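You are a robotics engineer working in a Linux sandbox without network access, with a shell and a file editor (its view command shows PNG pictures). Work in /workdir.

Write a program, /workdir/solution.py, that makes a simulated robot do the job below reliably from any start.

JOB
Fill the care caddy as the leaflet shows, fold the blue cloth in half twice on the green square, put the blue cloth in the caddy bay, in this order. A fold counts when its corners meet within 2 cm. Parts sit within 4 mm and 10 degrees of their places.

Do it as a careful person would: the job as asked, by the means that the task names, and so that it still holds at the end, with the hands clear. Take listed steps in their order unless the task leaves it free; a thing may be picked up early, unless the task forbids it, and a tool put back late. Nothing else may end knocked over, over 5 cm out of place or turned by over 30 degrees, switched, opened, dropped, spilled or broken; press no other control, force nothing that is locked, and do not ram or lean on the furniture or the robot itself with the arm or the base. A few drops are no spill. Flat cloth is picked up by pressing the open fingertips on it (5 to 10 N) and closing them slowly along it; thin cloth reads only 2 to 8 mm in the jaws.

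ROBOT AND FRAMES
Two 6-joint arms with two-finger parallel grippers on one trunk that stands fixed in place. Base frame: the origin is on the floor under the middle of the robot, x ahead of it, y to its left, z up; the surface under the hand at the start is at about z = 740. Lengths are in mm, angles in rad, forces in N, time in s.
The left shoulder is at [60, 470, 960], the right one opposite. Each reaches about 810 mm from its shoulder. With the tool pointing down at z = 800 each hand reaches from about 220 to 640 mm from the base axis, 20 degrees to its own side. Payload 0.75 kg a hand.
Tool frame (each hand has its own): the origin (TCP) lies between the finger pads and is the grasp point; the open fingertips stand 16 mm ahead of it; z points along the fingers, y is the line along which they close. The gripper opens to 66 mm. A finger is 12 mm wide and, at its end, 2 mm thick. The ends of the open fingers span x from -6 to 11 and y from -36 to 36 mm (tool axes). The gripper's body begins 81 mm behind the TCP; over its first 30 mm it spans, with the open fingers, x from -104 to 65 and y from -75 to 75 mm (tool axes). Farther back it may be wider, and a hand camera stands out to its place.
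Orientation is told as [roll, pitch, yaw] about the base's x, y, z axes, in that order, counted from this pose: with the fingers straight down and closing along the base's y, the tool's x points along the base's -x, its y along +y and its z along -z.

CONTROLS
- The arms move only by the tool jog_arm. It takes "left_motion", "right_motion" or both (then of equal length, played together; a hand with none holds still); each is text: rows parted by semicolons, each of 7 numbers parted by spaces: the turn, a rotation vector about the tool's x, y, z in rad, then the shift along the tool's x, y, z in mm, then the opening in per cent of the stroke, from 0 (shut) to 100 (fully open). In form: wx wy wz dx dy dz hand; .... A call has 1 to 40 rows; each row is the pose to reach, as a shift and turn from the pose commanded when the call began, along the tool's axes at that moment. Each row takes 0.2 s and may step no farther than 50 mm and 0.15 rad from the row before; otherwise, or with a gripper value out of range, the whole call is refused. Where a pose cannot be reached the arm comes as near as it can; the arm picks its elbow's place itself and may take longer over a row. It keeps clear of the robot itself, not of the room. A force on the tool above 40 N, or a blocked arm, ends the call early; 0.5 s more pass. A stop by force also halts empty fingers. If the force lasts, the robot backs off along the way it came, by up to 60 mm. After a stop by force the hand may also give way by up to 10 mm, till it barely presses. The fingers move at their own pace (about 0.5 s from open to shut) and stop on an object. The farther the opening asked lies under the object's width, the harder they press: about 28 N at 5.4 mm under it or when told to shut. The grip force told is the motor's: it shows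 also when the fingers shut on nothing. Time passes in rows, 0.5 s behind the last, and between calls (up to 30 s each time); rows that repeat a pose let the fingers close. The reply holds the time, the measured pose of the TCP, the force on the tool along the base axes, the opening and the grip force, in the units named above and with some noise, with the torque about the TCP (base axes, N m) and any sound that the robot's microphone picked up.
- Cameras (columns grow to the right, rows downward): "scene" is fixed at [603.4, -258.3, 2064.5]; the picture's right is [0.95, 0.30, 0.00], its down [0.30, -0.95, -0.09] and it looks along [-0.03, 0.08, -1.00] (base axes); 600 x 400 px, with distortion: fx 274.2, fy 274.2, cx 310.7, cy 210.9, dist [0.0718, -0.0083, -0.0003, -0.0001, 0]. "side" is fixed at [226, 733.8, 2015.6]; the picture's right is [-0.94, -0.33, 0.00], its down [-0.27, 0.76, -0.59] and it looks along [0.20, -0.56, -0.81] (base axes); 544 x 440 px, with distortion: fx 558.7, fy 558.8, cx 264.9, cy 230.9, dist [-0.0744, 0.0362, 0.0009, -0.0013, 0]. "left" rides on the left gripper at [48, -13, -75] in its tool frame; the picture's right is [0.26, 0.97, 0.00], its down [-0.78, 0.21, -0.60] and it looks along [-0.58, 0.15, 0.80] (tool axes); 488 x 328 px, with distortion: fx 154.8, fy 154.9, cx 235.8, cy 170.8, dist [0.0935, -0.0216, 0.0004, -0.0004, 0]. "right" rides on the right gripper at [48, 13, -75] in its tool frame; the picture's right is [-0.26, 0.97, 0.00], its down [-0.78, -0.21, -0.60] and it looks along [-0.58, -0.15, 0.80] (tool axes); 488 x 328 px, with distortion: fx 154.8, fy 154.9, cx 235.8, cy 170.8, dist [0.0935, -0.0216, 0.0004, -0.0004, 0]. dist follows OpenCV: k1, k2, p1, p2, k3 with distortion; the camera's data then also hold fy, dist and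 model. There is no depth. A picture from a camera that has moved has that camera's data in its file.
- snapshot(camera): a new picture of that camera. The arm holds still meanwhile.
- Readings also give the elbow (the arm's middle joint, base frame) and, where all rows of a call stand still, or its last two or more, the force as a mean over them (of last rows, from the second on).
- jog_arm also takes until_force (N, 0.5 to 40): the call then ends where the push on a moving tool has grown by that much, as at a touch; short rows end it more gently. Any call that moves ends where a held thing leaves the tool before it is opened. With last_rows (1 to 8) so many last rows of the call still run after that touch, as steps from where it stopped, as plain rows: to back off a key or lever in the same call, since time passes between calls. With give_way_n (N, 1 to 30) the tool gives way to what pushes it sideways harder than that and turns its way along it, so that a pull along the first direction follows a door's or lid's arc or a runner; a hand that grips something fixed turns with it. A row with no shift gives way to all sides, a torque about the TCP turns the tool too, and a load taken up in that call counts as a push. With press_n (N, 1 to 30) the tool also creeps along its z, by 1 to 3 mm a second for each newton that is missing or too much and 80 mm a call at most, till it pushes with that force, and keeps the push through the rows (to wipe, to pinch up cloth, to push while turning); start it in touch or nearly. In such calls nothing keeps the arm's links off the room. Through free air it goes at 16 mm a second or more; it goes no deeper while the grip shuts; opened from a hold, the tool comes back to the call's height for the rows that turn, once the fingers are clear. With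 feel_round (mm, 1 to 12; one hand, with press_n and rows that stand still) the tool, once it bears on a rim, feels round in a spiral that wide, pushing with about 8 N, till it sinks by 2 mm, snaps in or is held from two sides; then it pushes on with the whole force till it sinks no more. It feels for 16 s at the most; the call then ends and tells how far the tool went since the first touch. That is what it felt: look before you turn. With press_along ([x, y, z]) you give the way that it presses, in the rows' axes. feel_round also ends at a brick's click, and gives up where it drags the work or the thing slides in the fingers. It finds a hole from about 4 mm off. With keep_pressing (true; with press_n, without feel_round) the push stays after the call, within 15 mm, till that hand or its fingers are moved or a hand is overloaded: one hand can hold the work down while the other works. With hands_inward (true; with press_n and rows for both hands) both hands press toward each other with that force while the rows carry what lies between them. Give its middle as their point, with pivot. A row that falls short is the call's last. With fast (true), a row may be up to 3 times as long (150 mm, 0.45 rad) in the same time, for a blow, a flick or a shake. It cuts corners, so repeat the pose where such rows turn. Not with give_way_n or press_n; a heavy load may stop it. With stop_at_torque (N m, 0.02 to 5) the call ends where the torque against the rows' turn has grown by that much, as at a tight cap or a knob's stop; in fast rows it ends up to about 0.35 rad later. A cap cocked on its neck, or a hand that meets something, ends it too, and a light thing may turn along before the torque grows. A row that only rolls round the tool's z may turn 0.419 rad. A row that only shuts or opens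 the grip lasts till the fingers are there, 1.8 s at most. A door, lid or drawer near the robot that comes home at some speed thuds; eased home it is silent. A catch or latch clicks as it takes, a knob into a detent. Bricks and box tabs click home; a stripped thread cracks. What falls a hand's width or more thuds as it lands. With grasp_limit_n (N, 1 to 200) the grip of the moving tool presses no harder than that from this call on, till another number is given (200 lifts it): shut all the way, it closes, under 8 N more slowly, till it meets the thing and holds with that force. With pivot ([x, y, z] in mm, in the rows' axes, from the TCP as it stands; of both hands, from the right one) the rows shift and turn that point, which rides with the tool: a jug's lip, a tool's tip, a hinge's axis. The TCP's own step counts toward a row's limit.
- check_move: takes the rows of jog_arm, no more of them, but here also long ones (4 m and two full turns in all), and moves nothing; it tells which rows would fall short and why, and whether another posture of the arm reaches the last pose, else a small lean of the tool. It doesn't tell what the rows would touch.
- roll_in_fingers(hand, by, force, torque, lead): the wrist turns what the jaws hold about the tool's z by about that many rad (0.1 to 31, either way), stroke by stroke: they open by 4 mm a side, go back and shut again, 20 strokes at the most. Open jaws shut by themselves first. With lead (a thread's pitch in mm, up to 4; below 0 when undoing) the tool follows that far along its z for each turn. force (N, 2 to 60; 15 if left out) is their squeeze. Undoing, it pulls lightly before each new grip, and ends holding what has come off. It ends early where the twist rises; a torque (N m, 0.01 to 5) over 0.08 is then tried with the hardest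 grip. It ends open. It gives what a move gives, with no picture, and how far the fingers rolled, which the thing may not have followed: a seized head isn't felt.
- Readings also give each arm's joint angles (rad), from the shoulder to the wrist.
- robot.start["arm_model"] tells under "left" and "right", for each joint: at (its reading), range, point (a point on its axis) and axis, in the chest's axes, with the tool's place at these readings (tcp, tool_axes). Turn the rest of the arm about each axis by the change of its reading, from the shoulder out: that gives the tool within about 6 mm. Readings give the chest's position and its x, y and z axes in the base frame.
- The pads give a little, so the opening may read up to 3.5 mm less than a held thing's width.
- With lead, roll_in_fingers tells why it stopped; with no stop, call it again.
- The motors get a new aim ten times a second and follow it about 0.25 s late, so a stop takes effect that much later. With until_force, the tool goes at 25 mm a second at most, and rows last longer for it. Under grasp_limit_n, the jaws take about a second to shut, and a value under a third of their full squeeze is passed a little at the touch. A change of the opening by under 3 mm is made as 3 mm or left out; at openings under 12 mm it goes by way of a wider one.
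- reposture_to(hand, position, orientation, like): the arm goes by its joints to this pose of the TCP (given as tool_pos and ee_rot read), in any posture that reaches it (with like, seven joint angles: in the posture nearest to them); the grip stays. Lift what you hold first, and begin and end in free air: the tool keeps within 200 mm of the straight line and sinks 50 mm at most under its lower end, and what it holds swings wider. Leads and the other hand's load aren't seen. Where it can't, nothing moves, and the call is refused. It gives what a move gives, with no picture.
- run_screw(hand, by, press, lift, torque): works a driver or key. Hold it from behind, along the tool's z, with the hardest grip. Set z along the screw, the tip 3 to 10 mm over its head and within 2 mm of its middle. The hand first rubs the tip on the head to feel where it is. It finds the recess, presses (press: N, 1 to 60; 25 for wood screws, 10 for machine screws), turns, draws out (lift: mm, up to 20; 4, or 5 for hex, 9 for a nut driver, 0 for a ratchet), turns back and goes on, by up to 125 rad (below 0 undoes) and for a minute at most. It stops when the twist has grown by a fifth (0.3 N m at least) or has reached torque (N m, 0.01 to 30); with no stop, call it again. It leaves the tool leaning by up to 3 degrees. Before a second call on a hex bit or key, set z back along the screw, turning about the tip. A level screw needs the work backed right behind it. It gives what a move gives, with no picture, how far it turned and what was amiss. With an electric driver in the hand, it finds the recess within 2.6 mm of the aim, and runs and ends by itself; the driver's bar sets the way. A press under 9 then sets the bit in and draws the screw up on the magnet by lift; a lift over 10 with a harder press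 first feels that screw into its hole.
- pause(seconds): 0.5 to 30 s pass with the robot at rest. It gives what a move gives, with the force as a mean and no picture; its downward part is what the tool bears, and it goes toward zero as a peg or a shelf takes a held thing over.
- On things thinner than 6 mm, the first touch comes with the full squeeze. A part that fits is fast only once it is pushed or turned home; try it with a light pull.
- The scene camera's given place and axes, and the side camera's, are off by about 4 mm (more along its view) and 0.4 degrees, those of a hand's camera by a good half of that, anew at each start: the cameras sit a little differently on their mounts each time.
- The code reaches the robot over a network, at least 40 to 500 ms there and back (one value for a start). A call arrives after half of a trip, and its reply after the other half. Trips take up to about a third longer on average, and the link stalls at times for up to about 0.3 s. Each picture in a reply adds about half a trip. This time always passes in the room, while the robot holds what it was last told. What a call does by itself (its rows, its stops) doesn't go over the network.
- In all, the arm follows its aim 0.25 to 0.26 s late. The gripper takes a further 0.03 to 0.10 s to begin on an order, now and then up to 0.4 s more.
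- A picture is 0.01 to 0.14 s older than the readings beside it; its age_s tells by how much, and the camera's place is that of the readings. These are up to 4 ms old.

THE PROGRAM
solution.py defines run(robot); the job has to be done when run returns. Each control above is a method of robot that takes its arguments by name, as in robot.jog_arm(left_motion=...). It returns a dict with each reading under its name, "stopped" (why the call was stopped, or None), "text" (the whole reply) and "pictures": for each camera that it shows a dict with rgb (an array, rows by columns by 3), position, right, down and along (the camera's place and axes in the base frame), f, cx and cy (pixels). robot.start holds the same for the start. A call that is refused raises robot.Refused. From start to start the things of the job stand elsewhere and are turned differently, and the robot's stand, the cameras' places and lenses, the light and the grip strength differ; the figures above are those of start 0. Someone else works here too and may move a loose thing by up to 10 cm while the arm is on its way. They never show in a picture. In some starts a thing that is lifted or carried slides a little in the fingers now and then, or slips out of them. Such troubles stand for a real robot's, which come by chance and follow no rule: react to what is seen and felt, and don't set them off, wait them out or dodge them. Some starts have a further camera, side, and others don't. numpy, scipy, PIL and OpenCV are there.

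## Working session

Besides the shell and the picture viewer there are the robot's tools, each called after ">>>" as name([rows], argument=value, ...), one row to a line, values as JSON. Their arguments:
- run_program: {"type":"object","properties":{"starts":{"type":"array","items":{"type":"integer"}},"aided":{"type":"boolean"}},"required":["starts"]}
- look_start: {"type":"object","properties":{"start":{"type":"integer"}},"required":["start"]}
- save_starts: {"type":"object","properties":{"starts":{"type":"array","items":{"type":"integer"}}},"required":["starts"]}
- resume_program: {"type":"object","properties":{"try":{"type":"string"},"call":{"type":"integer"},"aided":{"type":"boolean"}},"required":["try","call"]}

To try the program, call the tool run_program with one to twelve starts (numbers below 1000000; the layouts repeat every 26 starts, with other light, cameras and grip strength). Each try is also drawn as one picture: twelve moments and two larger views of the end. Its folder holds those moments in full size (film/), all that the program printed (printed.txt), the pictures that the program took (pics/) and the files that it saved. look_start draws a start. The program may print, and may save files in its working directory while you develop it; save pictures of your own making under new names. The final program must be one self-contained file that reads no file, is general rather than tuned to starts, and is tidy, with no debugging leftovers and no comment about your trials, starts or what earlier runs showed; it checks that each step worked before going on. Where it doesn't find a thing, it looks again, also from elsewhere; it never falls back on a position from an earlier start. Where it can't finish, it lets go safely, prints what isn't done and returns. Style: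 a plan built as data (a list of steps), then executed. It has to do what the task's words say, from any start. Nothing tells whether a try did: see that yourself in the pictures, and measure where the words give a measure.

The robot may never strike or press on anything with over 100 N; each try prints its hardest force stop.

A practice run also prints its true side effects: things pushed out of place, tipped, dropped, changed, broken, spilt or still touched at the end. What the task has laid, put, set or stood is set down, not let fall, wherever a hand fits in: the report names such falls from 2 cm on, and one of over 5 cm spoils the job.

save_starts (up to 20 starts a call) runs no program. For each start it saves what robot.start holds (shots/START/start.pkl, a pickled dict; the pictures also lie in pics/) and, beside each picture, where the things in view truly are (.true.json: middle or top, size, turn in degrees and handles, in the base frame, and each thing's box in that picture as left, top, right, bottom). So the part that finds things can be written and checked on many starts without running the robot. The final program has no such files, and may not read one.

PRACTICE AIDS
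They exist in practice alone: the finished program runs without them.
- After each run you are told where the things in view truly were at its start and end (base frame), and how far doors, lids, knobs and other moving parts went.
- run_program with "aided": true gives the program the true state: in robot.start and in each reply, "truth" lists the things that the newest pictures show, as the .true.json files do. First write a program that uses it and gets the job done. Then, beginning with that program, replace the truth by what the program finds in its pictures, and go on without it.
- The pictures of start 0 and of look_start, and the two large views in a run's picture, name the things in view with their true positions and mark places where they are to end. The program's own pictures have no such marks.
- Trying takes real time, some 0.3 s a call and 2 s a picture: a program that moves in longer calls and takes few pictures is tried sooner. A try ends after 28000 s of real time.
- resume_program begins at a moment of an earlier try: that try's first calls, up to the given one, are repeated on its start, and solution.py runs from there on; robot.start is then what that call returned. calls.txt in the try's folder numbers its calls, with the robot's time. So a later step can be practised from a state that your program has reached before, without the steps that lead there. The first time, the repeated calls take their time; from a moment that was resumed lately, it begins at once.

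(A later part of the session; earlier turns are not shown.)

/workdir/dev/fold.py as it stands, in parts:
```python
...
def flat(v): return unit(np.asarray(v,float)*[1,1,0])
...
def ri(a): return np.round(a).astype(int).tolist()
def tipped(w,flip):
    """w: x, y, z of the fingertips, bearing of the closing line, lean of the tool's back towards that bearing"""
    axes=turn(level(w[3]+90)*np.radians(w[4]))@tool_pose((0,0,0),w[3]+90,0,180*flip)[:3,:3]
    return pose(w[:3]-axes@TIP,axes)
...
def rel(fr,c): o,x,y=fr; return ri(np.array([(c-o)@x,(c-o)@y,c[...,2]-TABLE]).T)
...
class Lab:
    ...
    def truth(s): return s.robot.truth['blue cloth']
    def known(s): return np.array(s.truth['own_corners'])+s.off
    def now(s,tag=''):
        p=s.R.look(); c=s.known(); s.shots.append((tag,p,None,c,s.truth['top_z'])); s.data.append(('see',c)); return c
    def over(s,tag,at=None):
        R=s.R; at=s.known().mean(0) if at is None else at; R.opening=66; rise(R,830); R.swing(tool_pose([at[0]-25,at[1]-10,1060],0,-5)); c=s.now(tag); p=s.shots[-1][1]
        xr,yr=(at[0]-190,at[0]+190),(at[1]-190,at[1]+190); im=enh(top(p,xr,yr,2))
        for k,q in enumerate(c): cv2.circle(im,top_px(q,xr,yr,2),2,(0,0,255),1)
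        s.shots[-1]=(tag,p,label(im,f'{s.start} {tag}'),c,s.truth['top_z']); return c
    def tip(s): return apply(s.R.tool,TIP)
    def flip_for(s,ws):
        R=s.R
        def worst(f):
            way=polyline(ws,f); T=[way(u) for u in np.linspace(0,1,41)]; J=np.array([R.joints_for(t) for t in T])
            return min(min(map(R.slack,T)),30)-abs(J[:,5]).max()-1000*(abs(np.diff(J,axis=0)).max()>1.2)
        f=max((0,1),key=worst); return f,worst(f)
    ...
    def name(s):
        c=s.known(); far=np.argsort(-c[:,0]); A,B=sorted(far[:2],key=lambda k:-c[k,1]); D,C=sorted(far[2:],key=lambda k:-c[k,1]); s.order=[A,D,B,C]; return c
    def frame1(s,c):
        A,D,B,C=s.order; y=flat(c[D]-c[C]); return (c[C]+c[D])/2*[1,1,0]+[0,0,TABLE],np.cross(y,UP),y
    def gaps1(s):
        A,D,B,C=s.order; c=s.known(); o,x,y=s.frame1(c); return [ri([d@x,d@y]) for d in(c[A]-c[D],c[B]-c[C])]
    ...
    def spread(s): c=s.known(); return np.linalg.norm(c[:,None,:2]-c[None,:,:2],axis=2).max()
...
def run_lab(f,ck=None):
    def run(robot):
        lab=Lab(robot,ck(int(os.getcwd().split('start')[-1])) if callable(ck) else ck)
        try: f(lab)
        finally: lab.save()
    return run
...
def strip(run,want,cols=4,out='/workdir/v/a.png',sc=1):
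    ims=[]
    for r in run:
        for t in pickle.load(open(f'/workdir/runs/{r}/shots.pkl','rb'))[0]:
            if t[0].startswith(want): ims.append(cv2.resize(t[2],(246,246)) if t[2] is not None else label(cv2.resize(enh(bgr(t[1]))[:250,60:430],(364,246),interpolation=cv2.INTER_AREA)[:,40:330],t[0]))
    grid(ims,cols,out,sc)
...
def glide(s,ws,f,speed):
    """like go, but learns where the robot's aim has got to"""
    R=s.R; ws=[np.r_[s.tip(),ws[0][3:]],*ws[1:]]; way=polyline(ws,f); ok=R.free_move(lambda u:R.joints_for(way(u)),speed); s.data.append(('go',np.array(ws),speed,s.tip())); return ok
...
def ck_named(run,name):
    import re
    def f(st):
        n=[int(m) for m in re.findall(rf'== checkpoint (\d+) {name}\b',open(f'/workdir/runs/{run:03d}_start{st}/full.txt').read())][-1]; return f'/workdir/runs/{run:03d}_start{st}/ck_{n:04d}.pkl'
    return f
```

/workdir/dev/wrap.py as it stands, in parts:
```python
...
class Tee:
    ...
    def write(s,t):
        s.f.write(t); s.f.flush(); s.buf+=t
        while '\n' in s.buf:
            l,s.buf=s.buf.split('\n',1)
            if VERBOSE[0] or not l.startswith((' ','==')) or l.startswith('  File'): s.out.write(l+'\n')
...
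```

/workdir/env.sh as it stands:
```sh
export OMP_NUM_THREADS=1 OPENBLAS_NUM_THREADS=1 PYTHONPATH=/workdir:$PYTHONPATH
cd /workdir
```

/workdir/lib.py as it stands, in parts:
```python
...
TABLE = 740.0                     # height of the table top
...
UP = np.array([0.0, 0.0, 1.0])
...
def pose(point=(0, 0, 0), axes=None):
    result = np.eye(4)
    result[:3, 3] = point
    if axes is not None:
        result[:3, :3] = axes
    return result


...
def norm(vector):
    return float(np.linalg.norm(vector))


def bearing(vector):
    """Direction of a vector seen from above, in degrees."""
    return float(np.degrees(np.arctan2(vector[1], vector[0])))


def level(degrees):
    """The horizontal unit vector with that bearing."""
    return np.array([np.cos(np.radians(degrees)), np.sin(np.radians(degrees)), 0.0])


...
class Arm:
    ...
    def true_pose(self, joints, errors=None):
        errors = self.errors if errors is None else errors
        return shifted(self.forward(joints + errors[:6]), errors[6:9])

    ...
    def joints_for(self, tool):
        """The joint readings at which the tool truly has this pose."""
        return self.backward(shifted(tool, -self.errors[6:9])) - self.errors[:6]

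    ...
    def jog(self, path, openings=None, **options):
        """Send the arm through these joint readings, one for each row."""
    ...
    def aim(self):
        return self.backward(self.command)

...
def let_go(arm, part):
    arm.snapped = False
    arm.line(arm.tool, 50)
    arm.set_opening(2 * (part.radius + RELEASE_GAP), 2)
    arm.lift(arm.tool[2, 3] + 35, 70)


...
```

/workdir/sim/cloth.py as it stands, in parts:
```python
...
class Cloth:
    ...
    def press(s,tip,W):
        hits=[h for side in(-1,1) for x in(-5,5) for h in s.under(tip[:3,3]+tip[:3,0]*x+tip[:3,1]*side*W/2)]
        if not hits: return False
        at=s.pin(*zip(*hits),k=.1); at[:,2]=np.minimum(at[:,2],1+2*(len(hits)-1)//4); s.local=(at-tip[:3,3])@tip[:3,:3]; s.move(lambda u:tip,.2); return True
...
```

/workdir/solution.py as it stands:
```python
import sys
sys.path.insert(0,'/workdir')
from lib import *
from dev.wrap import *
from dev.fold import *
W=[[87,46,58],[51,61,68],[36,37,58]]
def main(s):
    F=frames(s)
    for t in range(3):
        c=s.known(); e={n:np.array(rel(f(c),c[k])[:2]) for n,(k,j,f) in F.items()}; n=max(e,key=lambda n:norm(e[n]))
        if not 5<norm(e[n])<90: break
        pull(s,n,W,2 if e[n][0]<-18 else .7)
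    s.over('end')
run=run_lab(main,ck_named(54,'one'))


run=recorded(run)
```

```bash
cd /workdir && cat src/20_arm.py && cat exp/fold8.py && cat build.py
```

```text
# ---------------------------------------------------------------- arms

UPPER_ARM, FOREARM, HAND = 305.85, 300.0, 199.7
UPPER_ARM_RISE = 1.3748           # elevation of the upper arm at joint reading zero
STROKE = 66.0                     # opening of the gripper
JOINTS = [0, 1, 3, 4, 5, 6]       # the robot lists a seventh joint that does not move
SAG = np.radians([0.0, -0.22, -0.17, 0.0, 0.0, 0.0])        # how far a joint's aim has to lead it,
FRICTION = np.radians([0.17, 0.55, 0.3, 0.3, 0.2, 0.28])    # for its load and in the way it moves
AGILITY = np.radians([0.3, 0.07, 0.14, 0.8, 0.8, 0.8])      # how much of a fine correction each joint takes on
MAX_ROWS = 40


class Arm:
    """One arm: its kinematics, the errors of its readings, and its motions in true coordinates."""

    def __init__(self, robot, name):
        self.robot, self.name = robot, name
        self.sign = 1 if name == "right" else -1
        model = robot.start["arm_model"][name]
        self.shoulder = np.round(robot.start["chest position"], -1) + model["point"][1]
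        self.limits = np.array(model["range"])[JOINTS]
        self.errors = np.zeros(15)      # joint offsets, shift of the base, shift and turn of the camera
        self.opening, self.snapped = STROKE, False
        self.drag = 4.0                 # what friction alone reads as an upward force while the tool sinks
        self.white = white_of(robot.start["pictures"][name]["rgb"])
        self.take_readings(robot.start)
        self.command, self.doubt = self.reading, 0.2
        self.mount = self.told_mount = inverse(self.reading) @ camera_pose(robot.start["pictures"][name])

    def take_readings(self, reply):
        axes = Rotation.from_euler("xyz", reply[f"{self.name}_ee_rot"]).as_matrix() @ FINGERS_DOWN
        self.reading = pose(reply[f"{self.name}_tool_pos"], axes)
        self.joints = np.array(reply[f"{self.name}_joint angles"])[JOINTS]
        self.width = reply[f"{self.name}_gripper_width"]
        self.force = np.array(reply[f"{self.name}_contact_force"])
        self.reply = reply

    def forward(self, joints):
        """The pose of the tool of a faultless arm at these joint angles."""
        sign = self.sign
        axes = turn([0, 0, sign * joints[0]])
        wrist = self.shoulder + axes @ turn([0, joints[1] - UPPER_ARM_RISE, 0])[:, 0] * UPPER_ARM
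        axes = axes @ turn([0, joints[1] + joints[2] - np.pi / 2, 0])
        wrist = wrist + axes[:, 0] * FOREARM
        axes = axes @ turn([sign * joints[3], 0, 0]) @ turn([0, joints[4] + np.pi / 2, 0])
        axes = axes @ turn([0, 0, sign * joints[5]])
        return pose(wrist + axes[:, 2] * HAND, axes)

    def backward(self, tool):
        """The joint angles of a faultless arm for this pose, stretched out if it is too far."""
        wrist = tool[:3, 3] - HAND * tool[:3, 2] - self.shoulder
        heading = np.arctan2(wrist[1], wrist[0])
        span = np.clip(norm(wrist), 60, UPPER_ARM + FOREARM - 1)
        rise = np.arctan2(wrist[2], np.hypot(wrist[0], wrist[1]))
        upper = rise + np.arccos((UPPER_ARM ** 2 + span ** 2 - FOREARM ** 2) / (2 * UPPER_ARM * span))
        fore = rise - np.arccos((FOREARM ** 2 + span ** 2 - UPPER_ARM ** 2) / (2 * FOREARM * span))
        axes = turn([0, 0, heading]) @ turn([0, -fore, 0])
        along, side, above = axes.T @ tool[:3, 2]
        roll, pitch = np.arctan2(side, -above), np.arccos(np.clip(along, -1, 1))
        rest = (axes @ turn([roll, 0, 0]) @ turn([0, pitch + np.pi / 2, 0])).T @ tool[:3, 0]
        shoulder = UPPER_ARM_RISE - upper
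        return np.array([self.sign * heading, shoulder, np.pi / 2 - shoulder - fore,
                         self.sign * roll, pitch, self.sign * np.arctan2(rest[1], rest[0])])

    def true_pose(self, joints, errors=None):
        errors = self.errors if errors is None else errors
        return shifted(self.forward(joints + errors[:6]), errors[6:9])

    def corrected(self, reading, joints, errors=None):
        """Where the tool truly is when it is read at this pose."""
        return self.true_pose(joints, errors) @ inverse(self.forward(joints)) @ reading

    def true_mount(self, errors=None):
        errors = self.errors if errors is None else errors
        return pose(self.mount[:3, 3] + errors[9:12], turn(errors[12:15]) @ self.mount[:3, :3])

    def joints_for(self, tool):
        """The joint readings at which the tool truly has this pose."""
        return self.backward(shifted(tool, -self.errors[6:9])) - self.errors[:6]

    @property
    def tool(self):
        return self.corrected(self.reading, self.joints)

    def heading_to(self, point):
        return bearing(np.asarray(point)[:2] - self.shoulder[:2])

    def slack(self, tool):
        """How far this pose is inside the arm's comfortable range (mm, or as much at the joints)."""
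        joints = self.joints_for(tool)
        span = norm(tool[:3, 3] - HAND * tool[:3, 2] - self.shoulder - self.errors[6:9])
        room = min(np.min(joints - self.limits[:, 0]), np.min(self.limits[:, 1] - joints)) - 0.1
        wrist = min(joints[4] - 0.3, 2.2 - abs(joints[3]))
        return min(592 - span, 150 * min(room, wrist))

    def jog(self, path, openings=None, **options):
        """Send the arm through these joint readings, one for each row."""
        openings = [self.opening] * len(path) if openings is None else list(openings)
        for first in range(0, len(path), MAX_ROWS):
            rows, back = [], inverse(self.command)
            for joints, opening in zip(path[first:first + MAX_ROWS], openings[first:]):
                goal = self.forward(joints)
                step = back @ goal
                rows.append(" ".join(f"{v:.4f}" for v in
                                     (*turn_vector(step), *step[:3, 3], 100 * opening / STROKE)))
            self.take_readings(self.robot.jog_arm(**{f"{self.name}_motion": ";".join(rows)}, **options))
            self.opening = opening
            self.snapped |= any(sound in self.reply["text"] for sound in ("snap", "click"))
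            # Rows count from the robot's own aim, which it moves untold when it halts or presses.
            halted = self.reply["stopped"] or "out of reach" in self.reply["text"]
            self.command = self.reading if halted else goal
            if "press_n" in options and not halted:
                sunk = self.reading[2, 3] - 1.8 * options["press_n"] - goal[2, 3]
                along = goal[:3, :3] @ options.get("press_along", UP)
                self.command = shifted(goal, along * sunk / along[2])
            self.doubt = 1.0 if halted or "press_n" in options else self.doubt
            if halted:
                return False
        return True

    def aim(self):
        return self.backward(self.command)

    def free_move(self, way, speed):
        """A move through free air; how far it ends from its goal tells where the robot's aim has got to."""
        arrived = self.follow(way, speed)
        if arrived:
            miss = self.reading @ inverse(self.forward(way(1)))
            self.command = blend(self.command, miss @ self.command, self.doubt)
            self.doubt = max(self.doubt / (1 + self.doubt), 0.2)
        return arrived

    def follow(self, way, speed, keep_lead=False, **options):
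        """Move along way(0..1), which gives joint readings, easing in and out."""
        shares = np.linspace(0, 1, 41)
        samples = [self.forward(way(s)) for s in shares]
        times = np.cumsum([0] + [max(norm(b[:3, 3] - a[:3, 3]) / min(speed * 0.2, 44),
                                     norm(turn_vector(b @ inverse(a))) / 0.125, 1e-6)
                                 for a, b in zip(samples, samples[1:])])
        count = int(np.ceil(times[-1])) + 3
        pace = np.minimum(np.minimum(np.arange(1, count + 1), np.arange(count, 0, -1)) / 2.5, 1)
        first_lead, path = self.aim() - way(0), []
        for row, s in enumerate(np.interp(np.cumsum(pace) / pace.sum(), times / times[-1], shares)):
            moving = np.clip((way(s) - way(max(s - 0.1, 0))) / np.radians(0.1), -1, 1)
            taken_up = 0 if keep_lead else min((row + 1) / 4, 1)
            path.append(way(s) + (1 - taken_up) * first_lead + taken_up * (SAG + moving * FRICTION))
        return self.jog(path, **options)

    def arc(self, first, last):
        """The shortest way of the joints between two poses, lifted where it would dip under its ends."""
        start, goal, heights = self.joints_for(first), self.joints_for(last), (first[2, 3], last[2, 3])

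        def way(s):
            between = self.true_pose(start + s * (goal - start))
            return self.joints_for(shifted(between, UP * max(np.interp(s, (0, 1), heights) - between[2, 3], 0)))
        return way

    def swing(self, tool, speed=220):
        return self.free_move(self.arc(self.tool, tool), speed)

    def lift(self, height, speed=150):
        """Go straight up to a height."""
        tool = self.tool
        return self.free_move(lambda s: self.joints_for(shifted(tool, s * (height - tool[2, 3]) * UP)), speed)

    def trace(self, way, speed=150, **options):
        """Move the tool through the poses way(0..1), beginning where it is."""
        return self.follow(lambda s: self.joints_for(way(s)), speed, **options)

    def line(self, tool, speed=150, **options):
        start = self.tool
        return self.trace(lambda s: blend(start, tool, s), speed, **options)

    def creep(self, shift, speed=30, **options):
        """Go on by a short straight step with the joints loaded as they are."""
        return self.line(shifted(self.tool, shift), speed, keep_lead=True, **options)

    def miss(self, tool, point, allowed, at=None):
        """How far the tool is from a pose: a point of it seen from above, and its axes, in shares of what is allowed."""
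        at = self.tool if at is None else at
        across, lean = allowed
        return np.r_[(apply(tool, point) - apply(at, point))[:2] / across,
                     np.degrees(turn_vector(tool @ inverse(at))) / [lean, lean, 2.0]]

    def steer(self, tool, point, allowed, sink=0.0):
        """One step against the miss, and down by sink; the wrist, which sticks least, does the most."""
        here = self.true_pose(self.joints)
        slopes = np.array([self.miss(tool, point, allowed, here) -
                           self.miss(tool, point, allowed, self.true_pose(self.joints + 1e-3 * step))
                           for step in np.diag(AGILITY)]).T / 1e-3
        change = AGILITY * (slopes.T @ np.linalg.solve(slopes @ slopes.T + 0.1 * np.eye(5), self.miss(tool, point, allowed)))
        change *= 0.85 * min(1, np.radians(3) / np.abs(change).max())
        if sink:
            there = self.true_pose(self.joints + change)
            change = self.joints_for(shifted(there, (apply(here, point) - apply(there, point) - sink)[2] * UP)) - self.joints
        way = np.sign(change) * (np.abs(change) > np.radians(0.06))
        lead = self.aim() - self.joints
        return self.jog([self.aim() + change + way * np.clip(0.6 * FRICTION - way * (lead - SAG), 0, 1.5 * FRICTION)])

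    def settle(self, tool, point, allowed, tries=6):
        """Work off what friction leaves of the miss; allowed holds mm across and degrees of lean."""
        for _ in range(tries):
            miss = self.miss(tool, point, allowed)
            if max(norm(miss[:2]), norm(miss[2:4]), abs(miss[4])) < 1:
                return True
            self.steer(tool, point, allowed)
        return False

    def lower(self, tool, point, allowed, push=4.0, step=4.0):
        """Steer down to a pose in short steps, until it is reached, something snaps or it takes more than push (N)."""
        def gap():
            return (apply(self.tool, point) - apply(tool, point))[2]

        for _ in range(int(gap() / step + push / 2) + 6):
            before = gap()
            if before < 1.0 or self.snapped or not self.steer(tool, point, allowed, min(before, step)):
                return
            print("      step gap %.1f drag %.1f" % (gap(), self.drag), (apply(self.tool, point) - apply(tool, point))[:2], self.force)
            if before - gap() > 0.6 * step:
                self.drag += 0.25 * np.clip(self.force[2] - self.drag, -2, 2)
            elif self.force[2] > self.drag + push:
                return

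    def set_opening(self, opening, rows=1, **options):
        openings = np.linspace(self.opening, opening, rows + 1)[1:]
        return self.jog([self.aim()] * rows, openings, **options)

    def look(self):
        return Picture(self.robot.snapshot(camera=self.name)["pictures"][self.name], self)


from dev.fold import *
M1=np.c_[[[137,-31,50],[-30,-28,84],[-8,38,122],[-4,120,24],[133,21,169],[43,108,67],[13,124,17]],[205,195,170,140,150,140,130],[0]*6+[15]].astype(float)
def nudge(s,k,j,frame,tag,tilt,back=25,high=30):
    """carry corner k onto corner j, low"""
    R=s.R; c=s.known(); fr=frame(c); o,x,y=fr; inw=unit(x+y); b=bearing(inw); before=rel(fr,c[k]); p=c[k]+34*inw
    ws=[np.r_[p[:2],TABLE+3,b,-tilt],np.r_[(o+(34+back)*inw)[:2],TABLE+high,b,-tilt],np.r_[(o+34*inw)[:2],TABLE+12,b,-tilt]]
    f,sl=s.flip_for(ws)
    if not s.take(c[k],inw,f,tilt=tilt): print(tag,before,'EMPTY',rel(fr,s.now()[k])); s.let_go(40); close(s,o,inw,tag); return
    w=R.width; grip=s.tip()-c[k]; s.go(ws[:2],f,90); c=s.now(tag+' high'); high=rel(fr,c[k]-s.tip()+o); moved=rel(fr,c[j])
    e=np.r_[(c[j]+grip)[:2],TABLE+11,b,-tilt]; s.go([ws[1],e],f,60); R.settle(tipped(e,f),TIP,(1.5,3),2); c=s.now(tag+' low'); fr2=frame(c); tip=s.tip()
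    S=R.command; t=np.arange(1,4)/3; R.jog([R.backward(shifted(S,-inw*22*u)) for u in t],44*t); R.lift(800,100); c=close(s,fr2[0],inw,tag); fr3=frame(c)
    print(tag,before,'tilt',tilt,'w',w,'grip',rel((0*o,x,y),grip)[:2],'held',high,'bottom',moved,rel(fr,fr2[0])[:2],rel(fr,fr3[0])[:2],'tip',rel(fr3,tip),'->',rel(fr3,c[k]),s.gaps1(),s.truth['top_z']-TABLE)
def main(s):
    s.onto_square(); s.ck('flat'); W=M1.copy(); W[1:3,0]+=[0,12,12,20][s.start//26%4]
    s.first(W,'one',speed=151); A,D,B,C=s.order
    def frame(j,sg):
        def f(c): o,x,y=s.frame1(c); return c[j]*[1,1,0]+[0,0,TABLE],x,sg*y
        return f
    fa,fb=frame(D,-1),frame(C,1); print('one',s.info,s.w,s.gaps1(),s.truth['top_z']-TABLE); s.ck('one')
    for t in range(3):
        c=s.known(); ea,eb=rel(fa(c),c[A]),rel(fb(c),c[B])
        if max(norm(ea),norm(eb))>75 or max(norm(ea[:2]),norm(eb[:2]))<7: break
        n='B' if norm(eb)>norm(ea) else 'A'; k,j,f,e=(A,D,fa,ea) if n=='A' else (B,C,fb,eb)
        nudge(s,k,j,f,'c'+n,2 if e[0]<-18 else .7); s.ck('r')
    s.over('end')
run=run_lab(main)
"""build.py [exp.py]: write lib.py (all of src); solution.py is the clean program, or a dev runner if an experiment is given."""
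import sys,glob
src=''.join(open(f).read() for f in sorted(glob.glob('/workdir/src/*.py'))).rstrip()+'\n'
open('/workdir/lib.py','w').write(src)
if len(sys.argv)>1:
    src="import sys\nsys.path.insert(0,'/workdir')\nfrom lib import *\nfrom dev.wrap import *\n"+open(sys.argv[1]).read()+'\n\nrun=recorded(run)\n'
open('/workdir/solution.py','w').write(src)
```

```bash
cd /workdir && . ./env.sh && cat > exp/hang1.py <<'E'
from dev.fold import *
def hang(s,mid,d,high,drag,W=60,lean=50,tag='h',shift=60):
    """pinch at mid, closing along d; lay down moving along d"""
    R=s.R; b=bearing(d); w=lambda p,h,l=0:np.r_[p[:2],TABLE+h,b,l]; fr=(mid*[1,1,0]+[0,0,TABLE],d,np.cross(UP,d))
    top_=mid-shift*d; ws=[w(mid,9),w(mid,high*.5),w(top_,high),w(top_+d*drag*.15,high*.7,lean*.2),w(top_+d*drag*.55,high*.35,lean*.6),w(top_+d*drag,18,lean)]
    f,sl=s.flip_for(ws); T=tipped(ws[0],f); s.press(T,W,7); t=np.arange(1,11)/10
    R.jog([R.aim()]*10,W*(1-t),press_n=7); print(tag,'w',R.width,'slack %.0f'%sl,'tip',rel(fr,s.tip()))
    for k in range(5):
        glide(s,ws[k:k+2],f,80); c=s.now(tag+' step'); print('   ',R.width,rel(fr,s.tip()),rel(fr,c[s.order]),s.truth['top_z']-TABLE)
    s.let_go(); c=s.over(tag); print(tag,'end',rel(fr,c[s.order]),s.truth['top_z']-TABLE,'spread %.0f'%s.spread())
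def main(s):
    c=s.name(); A,D,B,C=s.order; d=flat(c[D]-c[A]); k={5:0,7:1,18:2}[s.start]
    hang(s,c.mean(0),d if k!=1 else np.cross(UP,d),[150,150,210][k],130)
run=run_lab(main,ck_named(54,'flat'))
E
python build.py exp/hang1.py; grep -H "checkpoint.*flat" runs/054_start{5,7,18}/full.txt
```

```text
runs/054_start5/full.txt:== checkpoint 58 flat
runs/054_start7/full.txt:== checkpoint 59 flat
runs/054_start18/full.txt:== checkpoint 48 flat
```

>>> resume_program(try="054_start5", call=58, aided=true)

```text
start 5: the program ran to its end; ended at 178 s after 13 calls; force stops 0; side effects: wiper is still touched; picture: runs/058_start5/film.png
truly, at the start (base frame, mm): grease tub middle [310.0, 216.0, 764.0], turned 100.0 degrees; oil bottle middle [394.0, -87.0, 785.0], turned 147.0 degrees; red nozzle brush middle [308.0, -87.0, 793.0], turned -75.0 degrees; yellow nozzle brush middle [391.0, -194.0, 793.0], turned -64.0 degrees; purple nozzle brush middle [361.0, 33.0, 793.0], turned -57.0 degrees; grease tub lid middle [294.0, 75.0, 746.0], turned 90.0 degrees; oil bottle cap middle [338.0, -228.0, 749.0], turned 133.0 degrees; blue cloth middle [576.0, -182.0, 741.0], its own corners [[425.0, -46.0, 751.0], [438.0, -324.0, 741.0], [720.0, -314.0, 741.0], [704.0, -33.0, 743.0]], 100% lying open; green square top [577.0, -565.0, 740.0], turned 90.0 degrees; caddy bay top [512.0, 50.0, 744.0], turned 90.0 degrees; care caddy middle [512.0, 105.0, 750.0], turned -90.0 degrees
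truly, at the end (base frame, mm): grease tub middle [310.0, 216.0, 764.0], turned 100.0 degrees; oil bottle middle [394.0, -87.0, 785.0], turned 147.0 degrees; red nozzle brush middle [308.0, -87.0, 793.0], turned -75.0 degrees; yellow nozzle brush middle [391.0, -194.0, 793.0], turned -64.0 degrees; purple nozzle brush middle [361.0, 33.0, 793.0], turned -57.0 degrees; grease tub lid middle [294.0, 75.0, 746.0], turned 90.0 degrees; oil bottle cap middle [338.0, -228.0, 749.0], turned 133.0 degrees; blue cloth middle [489.0, -468.0, 760.0], its own corners [[528.0, -352.0, 741.0], [424.0, -511.0, 742.0], [498.0, -554.0, 741.0], [498.0, -372.0, 741.0]], 25% lying open; green square top [577.0, -565.0, 740.0], turned 90.0 degrees; caddy bay top [512.0, 50.0, 744.0], turned 90.0 degrees; seal tin middle [472.0, 667.0, 750.0], turned -78.0 degrees; fuse carton middle [562.0, 663.0, 750.0], turned -96.0 degrees; white spares box right front ear middle [480.0, 770.0, 741.0], turned to -0.0 degrees (shut 90.0, open 0.0); care caddy middle [512.0, 105.0, 750.0], turned -90.0 degrees; filter cartridge middle [652.0, 668.0, 750.0], turned -90.0 degrees
truly, parts that move: white spares box right front ear turns from 90 (shut) to 0 (open) degrees: -0 at the start, -0 to -0 on the way, -0 at the end
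h w 6.5 slack -1142 tip [-2, 0, 3]
Traceback (most recent call last):
  File "/workdir/dev/wrap.py", line 35, in g
  File "/workdir/dev/fold.py", line 154, in run
  File "solution.py", line 17, in main
  File "solution.py", line 13, in hang
  File "/workdir/dev/fold.py", line 193, in glide
  File "/workdir/lib.py", line 233, in free_move
  File "/workdir/lib.py", line 254, in follow
  File "/workdir/lib.py", line 213, in jog
  File "/workdir/dev/wrap.py", line 10, in call
Refused: row 4 steps farther than a row can; nothing moved
calls 12 wall 46 cpu 1
```

>>> resume_program(try="054_start7", call=59, aided=true)

```text
start 7: the program ran to its end; ended at 182 s after 19 calls; force stops 0; side effects: none; picture: runs/059_start7/film.png
truly, at the start (base frame, mm): grease tub middle [356.0, 228.0, 764.0], turned 39.0 degrees; oil bottle middle [407.0, 60.0, 785.0], turned 23.0 degrees; red nozzle brush middle [392.0, -102.0, 793.0], turned -92.0 degrees; yellow nozzle brush middle [427.0, -226.0, 793.0], turned -94.0 degrees; purple nozzle brush middle [388.0, -36.0, 793.0], turned -79.0 degrees; grease tub lid middle [385.0, 130.0, 746.0], turned -162.0 degrees; oil bottle cap middle [409.0, -152.0, 749.0], turned 113.0 degrees; blue cloth middle [618.0, -195.0, 741.0], its own corners [[468.0, -53.0, 741.0], [476.0, -334.0, 741.0], [759.0, -332.0, 741.0], [752.0, -51.0, 743.0]], 100% lying open; green square top [627.0, -565.0, 740.0], turned 90.0 degrees; caddy bay top [562.0, 50.0, 744.0], turned 90.0 degrees; care caddy middle [562.0, 105.0, 750.0], turned -90.0 degrees
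truly, at the end (base frame, mm): grease tub middle [356.0, 228.0, 764.0], turned 39.0 degrees; oil bottle middle [407.0, 60.0, 785.0], turned 23.0 degrees; red nozzle brush middle [392.0, -102.0, 793.0], turned -92.0 degrees; yellow nozzle brush middle [427.0, -226.0, 793.0], turned -94.0 degrees; purple nozzle brush middle [388.0, -36.0, 793.0], turned -79.0 degrees; grease tub lid middle [385.0, 130.0, 746.0], turned -162.0 degrees; oil bottle cap middle [409.0, -152.0, 749.0], turned 113.0 degrees; blue cloth middle [492.0, -479.0, 758.0], its own corners [[459.0, -432.0, 743.0], [414.0, -457.0, 741.0], [607.0, -434.0, 744.0], [542.0, -389.0, 743.0]], 27% lying open; green square top [627.0, -565.0, 740.0], turned 90.0 degrees; caddy bay top [562.0, 50.0, 744.0], turned 90.0 degrees; seal tin middle [522.0, 667.0, 750.0], turned -78.0 degrees; fuse carton middle [612.0, 663.0, 750.0], turned -96.0 degrees
h w 2.1 slack 29 tip [0, 3, 0]
h end [[-81, 48, 3], [-36, -34, 3], [-38, 114, 4], [-9, -78, 1]] 47.0 spread 194
calls 19 wall 65 cpu 1
```

```bash
cd /workdir && . ./env.sh && cat runs/059_start7/full.txt | cut -c1-150 | head -n 12; python -c "
from dev.fold import *
strip(['059_start7'],'h',3)"
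```

```text
h w 2.1 slack 29 tip [0, 3, 0]
    2.1 [0, -2, 78] [[-127, 53, 3], [-78, -120, 1], [83, 129, 1], [72, -132, 1]] 95.0
    2.1 [-60, -1, 150] [[-106, 34, 1], [-73, -26, 7], [-63, 88, 1], [-22, -78, 3]] 167.0
    2.2 [-40, 2, 109] [[-106, 33, 4], [-71, -41, 12], [-47, 99, 1], [-18, -74, 1]] 125.0
    2.1 [11, 1, 55] [[-106, 33, 3], [-70, -44, 7], [-52, 97, 1], [-18, -74, 1]] 78.0
    2.1 [68, 0, 21] [[-81, 48, 3], [-36, -34, 3], [-38, 115, 2], [-9, -78, 1]] 53.0
h end [[-81, 48, 3], [-36, -34, 3], [-38, 114, 4], [-9, -78, 1]] 47.0 spread 194
calls 19 wall 65 cpu 1
```

View /workdir/v/a.png

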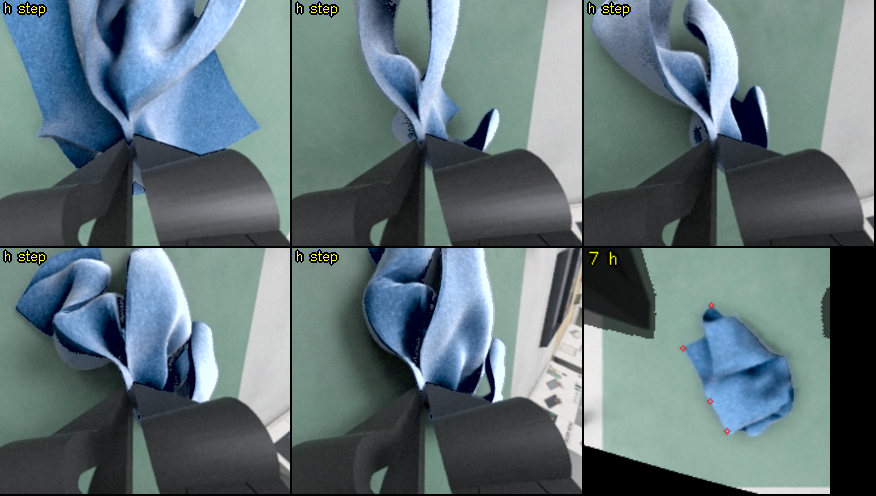

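```bash
cd /workdir && . ./env.sh && python - <<'E'
s=open('exp/hang1.py').read()
s=s[:s.index('def main')]+'''def main(s):
    A,D,B,C=s.order; c=s.known(); o,x,y=s.frame1(c); print('before',s.gaps1(),s.truth['top_z']-TABLE,rel((o,x,y),np.array(s.truth['corners'])+s.off))
    hang(s,o+x*68,-y if s.start==24 else y,135,130)
run=run_lab(main,ck_named(48,'one'))
'''
open('exp/hang2.py','w').write(s)
E
python build.py exp/hang2.py
```

```text
(no output)
```

>>> resume_program(try="048_start24", call=62, aided=true)

```text
start 24: the program ran to its end; ended at 208 s after 19 calls; force stops 0; side effects: none; picture: runs/060_start24/film.png
truly, at the start (base frame, mm): grease tub middle [373.0, 199.0, 764.0], turned 75.0 degrees; oil bottle middle [365.0, 24.0, 785.0], turned -178.0 degrees; red nozzle brush middle [331.0, -69.0, 793.0], turned -57.0 degrees; yellow nozzle brush middle [345.0, -159.0, 793.0], turned -97.0 degrees; purple nozzle brush middle [284.0, -88.0, 793.0], turned -58.0 degrees; grease tub lid middle [318.0, 100.0, 746.0], turned 104.0 degrees; oil bottle cap middle [329.0, -208.0, 749.0], turned 140.0 degrees; blue cloth middle [506.0, -219.0, 741.0], its own corners [[357.0, -76.0, 741.0], [363.0, -357.0, 741.0], [646.0, -356.0, 741.0], [641.0, -76.0, 743.0]], 100% lying open; green square top [577.0, -565.0, 740.0], turned 90.0 degrees; caddy bay top [512.0, 50.0, 744.0], turned 90.0 degrees; care caddy middle [512.0, 105.0, 750.0], turned -90.0 degrees; caddy leaflet middle [747.0, 32.0, 873.0], turned -91.0 degrees
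truly, at the end (base frame, mm): grease tub middle [373.0, 199.0, 764.0], turned 75.0 degrees; oil bottle middle [365.0, 24.0, 785.0], turned -178.0 degrees; red nozzle brush middle [331.0, -69.0, 793.0], turned -57.0 degrees; yellow nozzle brush middle [345.0, -159.0, 793.0], turned -97.0 degrees; purple nozzle brush middle [284.0, -88.0, 793.0], turned -58.0 degrees; grease tub lid middle [318.0, 100.0, 746.0], turned 104.0 degrees; oil bottle cap middle [329.0, -205.0, 749.0], turned 98.0 degrees; blue cloth middle [384.0, -474.0, 750.0], its own corners [[316.0, -400.0, 746.0], [328.0, -405.0, 741.0], [309.0, -423.0, 741.0], [325.0, -418.0, 758.0]], 25% lying open; green square top [577.0, -565.0, 740.0], turned 90.0 degrees; caddy bay top [512.0, 50.0, 744.0], turned 90.0 degrees; seal tin middle [472.0, 667.0, 750.0], turned -78.0 degrees; fuse carton middle [562.0, 663.0, 750.0], turned -96.0 degrees; white spares box right front ear middle [480.0, 770.0, 741.0], turned to -0.0 degrees (shut 90.0, open 0.0); care caddy middle [512.0, 105.0, 750.0], turned -90.0 degrees
truly, parts that move: white spares box right front ear turns from 90 (shut) to 0 (open) degrees: -0 at the start, -0 to -0 on the way, -0 at the end
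before [[10, -2], [-8, 5]] 19.0 [[0, 141, 1], [-8, -135, 2], [130, -147, 19], [142, 132, 3]]
h w 9.9 slack 29 tip [-1, 4, 2]
h end [[-40, -60, 18], [-59, -68, 6], [-36, -76, 1], [-53, -56, 1]] 38.0 spread 26
calls 19 wall 62 cpu 1
```

>>> resume_program(try="048_start31", call=62, aided=true)

```text
start 31: the program ran to its end; ended at 210 s after 19 calls; force stops 0; side effects: none; picture: runs/061_start31/film.png
truly, at the start (base frame, mm): grease tub middle [310.0, 216.0, 764.0], turned 100.0 degrees; oil bottle middle [394.0, -87.0, 785.0], turned 147.0 degrees; red nozzle brush middle [308.0, -87.0, 793.0], turned -75.0 degrees; yellow nozzle brush middle [391.0, -194.0, 793.0], turned -64.0 degrees; purple nozzle brush middle [361.0, 33.0, 793.0], turned -57.0 degrees; grease tub lid middle [294.0, 75.0, 746.0], turned 90.0 degrees; oil bottle cap middle [338.0, -228.0, 749.0], turned 133.0 degrees; blue cloth middle [576.0, -182.0, 741.0], its own corners [[425.0, -46.0, 751.0], [438.0, -324.0, 741.0], [720.0, -314.0, 741.0], [704.0, -33.0, 743.0]], 100% lying open; green square top [577.0, -565.0, 740.0], turned 90.0 degrees; caddy bay top [512.0, 50.0, 744.0], turned 90.0 degrees; care caddy middle [512.0, 105.0, 750.0], turned -90.0 degrees
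truly, at the end (base frame, mm): grease tub middle [310.0, 216.0, 764.0], turned 100.0 degrees; oil bottle middle [394.0, -87.0, 785.0], turned 147.0 degrees; red nozzle brush middle [308.0, -87.0, 793.0], turned -75.0 degrees; yellow nozzle brush middle [391.0, -194.0, 793.0], turned -64.0 degrees; purple nozzle brush middle [361.0, 33.0, 793.0], turned -57.0 degrees; grease tub lid middle [294.0, 75.0, 746.0], turned 90.0 degrees; oil bottle cap middle [338.0, -228.0, 749.0], turned 133.0 degrees; blue cloth middle [401.0, -417.0, 754.0], its own corners [[412.0, -394.0, 741.0], [353.0, -499.0, 741.0], [310.0, -474.0, 741.0], [386.0, -411.0, 741.0]], 28% lying open; green square top [577.0, -565.0, 740.0], turned 90.0 degrees; caddy bay top [512.0, 50.0, 744.0], turned 90.0 degrees; seal tin middle [472.0, 667.0, 750.0], turned -78.0 degrees; fuse carton middle [562.0, 663.0, 750.0], turned -96.0 degrees; white spares box right front ear middle [480.0, 770.0, 741.0], turned to -0.0 degrees (shut 90.0, open 0.0); filter cartridge middle [652.0, 668.0, 750.0], turned -90.0 degrees; care caddy middle [512.0, 105.0, 750.0], turned -90.0 degrees
truly, parts that move: white spares box right front ear turns from 90 (shut) to 0 (open) degrees: -0 at the start, -0 to -0 on the way, -0 at the end
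before [[3, -11], [-4, -7]] 27.0 [[-4, -148, 3], [138, -148, 11], [137, 116, 18], [0, 141, 1]]
h w 9.9 slack 29 tip [-1, -2, 3]
h end [[31, 6, 1], [50, -19, 1], [-36, 78, 1], [-59, 34, 1]] 34.0 spread 130
calls 19 wall 50 cpu 1
```

```bash
cd /workdir && . ./env.sh && cat runs/060_start24/full.txt runs/061_start31/full.txt | cut -c1-150 | grep '^ '; python -c "
from dev.fold import *
strip(['060_start24','061_start31'],'h',6,sc=.75)"
```

```text
    9.2 [1, -1, 74] [[-69, -67, 3], [-84, -76, 1], [57, -90, 2], [71, -83, 1]] 97.0
    9.2 [-59, -1, 134] [[-87, -51, 21], [-82, -67, 1], [-73, -75, 24], [-70, -60, 1]] 156.0
    9.2 [-41, 2, 97] [[-113, -27, 1], [-86, -58, 1], [-57, -72, 1], [-55, -59, 1]] 120.0
    9.2 [10, 1, 48] [[-104, -35, 13], [-85, -58, 1], [-56, -70, 2], [-54, -58, 1]] 75.0
    9.0 [68, 1, 19] [[-39, -60, 19], [-59, -68, 6], [-35, -76, 1], [-53, -56, 1]] 51.0
    9.4 [-1, 0, 76] [[77, 41, 3], [91, 43, 1], [-47, 93, 1], [-73, 76, 1]] 101.0
    9.4 [-60, 2, 135] [[-20, 31, 19], [-11, 9, 1], [-32, 64, 23], [-61, 46, 1]] 160.0
    9.2 [-41, -1, 94] [[3, 11, 1], [31, -10, 1], [-36, 70, 1], [-67, 41, 1]] 120.0
    9.2 [11, -1, 47] [[8, 7, 1], [37, -16, 1], [-42, 75, 1], [-67, 43, 1]] 76.0
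    3.4 [68, -2, 18] [[31, 6, 1], [49, -20, 1], [-27, 78, 1], [-56, 34, 1]] 38.0
```

View /workdir/v/a.png

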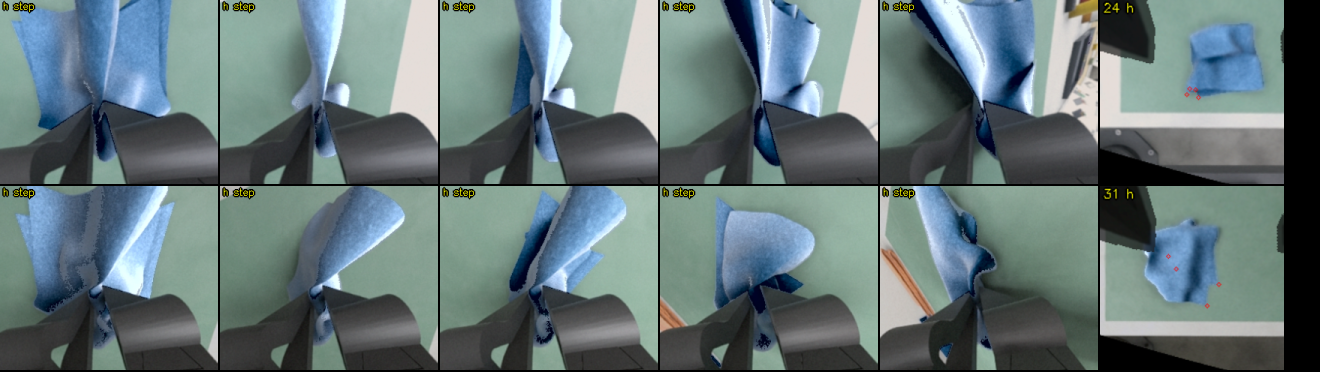

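```bash
cd /workdir && . ./env.sh && cat >> dev/fold.py <<'E'
def scoop(s,c,inw,f,inner,outer,thick,force=7,most=22):
    """the inner finger pins the stack, the outer one stays on the table"""
    R=s.R; W=inner-outer; pin=np.r_[(c+inner*inw)[:2],TABLE+8+thick]
    def at(w,pin):
        tilt=min(np.degrees(np.arctan2(thick,max(w,16))),most); return tipped(np.r_[pin-(inw*np.cos(np.radians(tilt))+UP*np.sin(np.radians(tilt)))*w/2,bearing(inw),-tilt],f),tilt
    T,_=at(W,pin); s.press(T,W,force); t=np.arange(1,13)/12; s.info='in %.0f'%((s.tip()-c)@inw+W/2)
    B=R.true_pose(R.aim()); rows=[]
    for u in t:
        G,tilt=at(W*(1-min(1,u+.09)),pin+inw*W/2*.15*u); rows.append(R.joints_for(pose(B[:3,3]+G[:3,3]-T[:3,3],G[:3,:3]@T[:3,:3].T@B[:3,:3])))
    R.jog(rows,W*(1-t),press_n=force); s.data.append(('take',s.tip(),inw,R.width)); s.w=R.width; s.lean=-tilt; return R.width>.8
def stack(s,fr=None):
    c=s.known(); return 'spread %.0f/%.0f'%(s.spread(),np.linalg.norm(c[:,None]-c[None],axis=2).max())+' z %s top %.0f open %s'%(ri(c[s.order,2]-TABLE),s.truth['top_z']-TABLE,s.truth['lies_open'])
E
cat > exp/bag1.py <<'E'
from dev.fold import *
def bag(s,travel,tag,lean=45,hang=175,thick=9):
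    R=s.R; c=s.known(); mid=np.array(s.truth['centre'])+s.off; tip=c.mean(0); inw=flat(mid-tip); b=bearing(inw); t=(c-tip)@inw
    outer=t.min()-9; inner=outer+64; fr=(tip*[1,1,0]+[0,0,TABLE],inw,np.cross(UP,inw))
    e=np.array([365,-575,TABLE]); d=level(48); w=lambda p,h,l:np.r_[p[:2],TABLE+h,48,-l]
    ws=[np.r_[(tip+inner*inw)[:2],TABLE+5,b,-22],np.r_[(tip+(inner+50)*inw)[:2],TABLE+120,b,-15],w(e+d*travel,hang+35,25),w(e+d*travel*.95,hang,25),w(e+d*travel*.5,hang*.5,35),w(e,20,lean)]
    f,sl=s.flip_for(ws); print(tag,'before',stack(s),rel(fr,c[s.order]))
    if not scoop(s,tip,inw,f,inner,outer,thick): print('EMPTY'); s.let_go(); return
    glide(s,ws[:3],f,110); c=s.now(tag+' hang'); fr=(e,d,np.cross(UP,d)); print('   ',s.info,s.w,R.width,'slack %.0f'%sl,'hang',rel((s.tip(),*fr[1:]),c[s.order]-[0,0,s.tip()[2]-TABLE]))
    glide(s,ws[2:],f,110); c=s.now(tag+' low'); print('    tip',rel(fr,s.tip()),rel(fr,c[s.order]))
    s.let_go(40); c=s.over(tag); print(tag,'end',stack(s),rel(fr,c[s.order]))
def main(s):
    s.over('b0')
    for k,travel in enumerate((150,200,150)): bag(s,travel,f'b{k+1}')
run=run_lab(main,ck_named(48,'two'))
E
python build.py exp/bag1.py
```

```text
(no output)
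```

>>> resume_program(try="048_start31", call=76, aided=true)

```text
start 31: the program ran to its end; ended at 290 s after 40 calls; force stops 2, the hardest at 40 N; side effects: none; picture: runs/062_start31/film.png
truly, at the start (base frame, mm): grease tub middle [310.0, 216.0, 764.0], turned 100.0 degrees; oil bottle middle [394.0, -87.0, 785.0], turned 147.0 degrees; red nozzle brush middle [308.0, -87.0, 793.0], turned -75.0 degrees; yellow nozzle brush middle [391.0, -194.0, 793.0], turned -64.0 degrees; purple nozzle brush middle [361.0, 33.0, 793.0], turned -57.0 degrees; grease tub lid middle [294.0, 75.0, 746.0], turned 90.0 degrees; oil bottle cap middle [338.0, -228.0, 749.0], turned 133.0 degrees; blue cloth middle [576.0, -182.0, 741.0], its own corners [[425.0, -46.0, 751.0], [438.0, -324.0, 741.0], [720.0, -314.0, 741.0], [704.0, -33.0, 743.0]], 100% lying open; green square top [577.0, -565.0, 740.0], turned 90.0 degrees; caddy bay top [512.0, 50.0, 744.0], turned 90.0 degrees; care caddy middle [512.0, 105.0, 750.0], turned -90.0 degrees
truly, at the end (base frame, mm): grease tub middle [310.0, 216.0, 764.0], turned 100.0 degrees; oil bottle middle [394.0, -87.0, 785.0], turned 147.0 degrees; red nozzle brush middle [308.0, -87.0, 793.0], turned -75.0 degrees; yellow nozzle brush middle [391.0, -194.0, 793.0], turned -64.0 degrees; purple nozzle brush middle [361.0, 33.0, 793.0], turned -57.0 degrees; grease tub lid middle [294.0, 75.0, 746.0], turned 90.0 degrees; oil bottle cap middle [338.0, -228.0, 749.0], turned 133.0 degrees; blue cloth middle [424.0, -505.0, 747.0], its own corners [[356.0, -620.0, 753.0], [371.0, -402.0, 747.0], [369.0, -513.0, 741.0], [359.0, -614.0, 749.0]], 39% lying open; green square top [577.0, -565.0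, 740.0], turned 90.0 degrees; caddy bay top [512.0, 50.0, 744.0], turned 90.0 degrees; seal tin middle [472.0, 667.0, 750.0], turned -78.0 degrees; fuse carton middle [562.0, 663.0, 750.0], turned -96.0 degrees; white spares box right front ear middle [480.0, 770.0, 741.0], turned to -0.0 degrees (shut 90.0, open 0.0); filter cartridge middle [652.0, 668.0, 750.0], turned -90.0 degrees; care caddy middle [512.0, 105.0, 750.0], turned -90.0 degrees
truly, parts that move: white spares box right front ear turns from 90 (shut) to 0 (open) degrees: -0 at the start, -0 to -0 on the way, -0 at the end
b1 before spread 9/14 z [14, 6, 2, 1] top 23 open 0.28 [[-1, 5, 14], [0, -4, 6], [-4, -2, 2], [4, 1, 1]]
b1 end spread 123/124 z [9, 18, 2, 4] top 36 open 0.31 [[-25, 3, 9], [-39, 3, 18], [-16, -7, 2], [46, 93, 4]]
b2 before spread 123/124 z [9, 18, 2, 4] top 36 open 0.31 [[-11, -24, 9], [-24, -27, 18], [1, -31, 2], [34, 82, 4]]
b2 end spread 216/216 z [11, 13, 1, 7] top 36 open 0.39 [[-30, -18, 11], [-41, -21, 13], [45, 39, 1], [128, 112, 7]]
b3 before spread 216/216 z [11, 13, 1, 7] top 36 open 0.39 [[-35, -64, 11], [-44, -70, 13], [14, 17, 1], [65, 116, 7]]
b3 end spread 219/219 z [9, 13, 1, 7] top 36 open 0.39 [[-37, -21, 9], [-44, -23, 13], [45, 39, 1], [128, 112, 7]]
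calls 40 wall 124 cpu 1
```

>>> resume_program(try="048_start24", call=74, aided=true)

```text
start 24: the program ran to its end; ended at 285 s after 41 calls; force stops 1, the hardest at 40 N; side effects: none; picture: runs/063_start24/film.png
truly, at the start (base frame, mm): grease tub middle [373.0, 199.0, 764.0], turned 75.0 degrees; oil bottle middle [365.0, 24.0, 785.0], turned -178.0 degrees; red nozzle brush middle [331.0, -69.0, 793.0], turned -57.0 degrees; yellow nozzle brush middle [345.0, -159.0, 793.0], turned -97.0 degrees; purple nozzle brush middle [284.0, -88.0, 793.0], turned -58.0 degrees; grease tub lid middle [318.0, 100.0, 746.0], turned 104.0 degrees; oil bottle cap middle [329.0, -208.0, 749.0], turned 140.0 degrees; blue cloth middle [506.0, -219.0, 741.0], its own corners [[357.0, -76.0, 741.0], [363.0, -357.0, 741.0], [646.0, -356.0, 741.0], [641.0, -76.0, 743.0]], 100% lying open; green square top [577.0, -565.0, 740.0], turned 90.0 degrees; caddy bay top [512.0, 50.0, 744.0], turned 90.0 degrees; care caddy middle [512.0, 105.0, 750.0], turned -90.0 degrees; caddy leaflet middle [747.0, 32.0, 873.0], turned -91.0 degrees
truly, at the end (base frame, mm): grease tub middle [373.0, 199.0, 764.0], turned 75.0 degrees; oil bottle middle [365.0, 24.0, 785.0], turned -178.0 degrees; red nozzle brush middle [331.0, -69.0, 793.0], turned -57.0 degrees; yellow nozzle brush middle [345.0, -159.0, 793.0], turned -97.0 degrees; purple nozzle brush middle [284.0, -88.0, 793.0], turned -58.0 degrees; grease tub lid middle [318.0, 100.0, 746.0], turned 104.0 degrees; oil bottle cap middle [329.0, -205.0, 749.0], turned 98.0 degrees; blue cloth middle [392.0, -554.0, 753.0], its own corners [[328.0, -592.0, 772.0], [340.0, -591.0, 753.0],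 [326.0, -598.0, 752.0], [332.0, -598.0, 772.0]], 24% lying open; green square top [577.0, -565.0, 740.0], turned 90.0 degrees; caddy bay top [512.0, 50.0, 744.0], turned 90.0 degrees; fuse carton middle [562.0, 663.0, 750.0], turned -96.0 degrees; white spares box right front ear middle [480.0, 770.0, 741.0], turned to -0.0 degrees (shut 90.0, open 0.0); care caddy middle [512.0, 105.0, 750.0], turned -90.0 degrees; filter cartridge middle [652.0, 668.0, 750.0], turned -90.0 degrees
truly, parts that move: white spares box right front ear turns from 90 (shut) to 0 (open) degrees: -0 at the start, -0 to -0 on the way, -0 at the end
b1 before spread 36/45 z [30, 23, 2, 1] top 64 open 0.27 [[16, -7, 30], [13, -2, 23], [-16, 9, 2], [-14, 0, 1]]
b1 end spread 12/32 z [34, 33, 4, 9] top 54 open 0.26 [[-20, -4, 34], [-19, 4, 33], [-27, 7, 4], [-21, 1, 9]]
b2 before spread 12/32 z [34, 33, 4, 9] top 54 open 0.26 [[2, -5, 34], [3, 2, 33], [-5, 4, 4], [1, -1, 9]]
b2 end spread 15/30 z [37, 37, 13, 8] top 51 open 0.26 [[-33, -1, 37], [-31, 5, 37], [-42, 12, 13], [-30, 5, 8]]
b3 before spread 15/30 z [37, 37, 13, 8] top 51 open 0.26 [[2, -6, 37], [3, 1, 37], [-9, 5, 13], [4, 0, 8]]
b3 end spread 16/22 z [32, 32, 12, 13] top 57 open 0.24 [[-39, 8, 32], [-37, 15, 32], [-43, 12, 12], [-28, 7, 13]]
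calls 41 wall 170 cpu 1
```

```bash
cd /workdir && . ./env.sh && cat runs/062_start31/full.txt runs/063_start24/full.txt | cut -c1-150 | grep '^ '; python -c "
from dev.fold import *
strip(['062_start31','063_start24'],'b',5,sc=.75)"
```

```text
   [82] stopped in row 5 (right hand): the force on the tool passed its limit at 40 N (the readings are from after the stop); the commanded pose is no
    in 52 37.6 3.6 slack 15 hang [[-7, 5, 10], [-11, -4, 27], [-2, -3, -1], [-72, 55, -194]]
    tip [2, -4, 22] [[-8, 2, 28], [-19, -6, 43], [1, -5, 19], [47, 92, 4]]
    in 33 3.1 3.1 slack 7 hang [[-18, -16, 0], [-20, -23, 25], [-89, 50, -199], [-48, 63, -203]]
    tip [3, -2, 23] [[-15, -14, 17], [-26, -23, 39], [44, 39, 1], [128, 112, 7]]
   [108] stopped in row 5 (right hand): the force on the tool passed its limit at 40 N (the readings are from after the stop); the commanded pose is n
    in 10 37.7 0.0 slack -4 hang [[-182, -21, -196], [-192, -24, -194], [-106, 36, -206], [-23, 109, -200]]
    tip [2, -3, 22] [[-31, -18, 11], [-41, -21, 13], [45, 39, 1], [128, 112, 7]]
    in 42 6.3 5.2 slack 29 hang [[-10, 5, 34], [-8, 8, 27], [-1, 12, 1], [-1, 3, 2]]
    tip [4, -4, 22] [[-18, 0, 52], [-13, 5, 46], [3, 7, 23], [3, -2, 24]]
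    in 53 7.3 6.9 slack 23 hang [[-14, 5, 42], [-11, 12, 40], [-8, 11, 13], [-5, 6, 8]]
    tip [3, -4, 22] [[-25, 0, 58], [-22, 7, 57], [-10, 6, 33], [-4, 0, 28]]
   [106] stopped in row 6 (right hand): the force on the tool passed its limit at 40 N (the readings are from after the stop); the commanded pose is n
    in 47 30.7 7.1 slack 20 hang [[-13, 9, 42], [-9, 17, 38], [-3, 9, 3], [-4, 3, 9]]
    tip [1, -3, 22] [[-27, 5, 59], [-21, 13, 56], [-2, 5, 25], [-7, -1, 30]]
```

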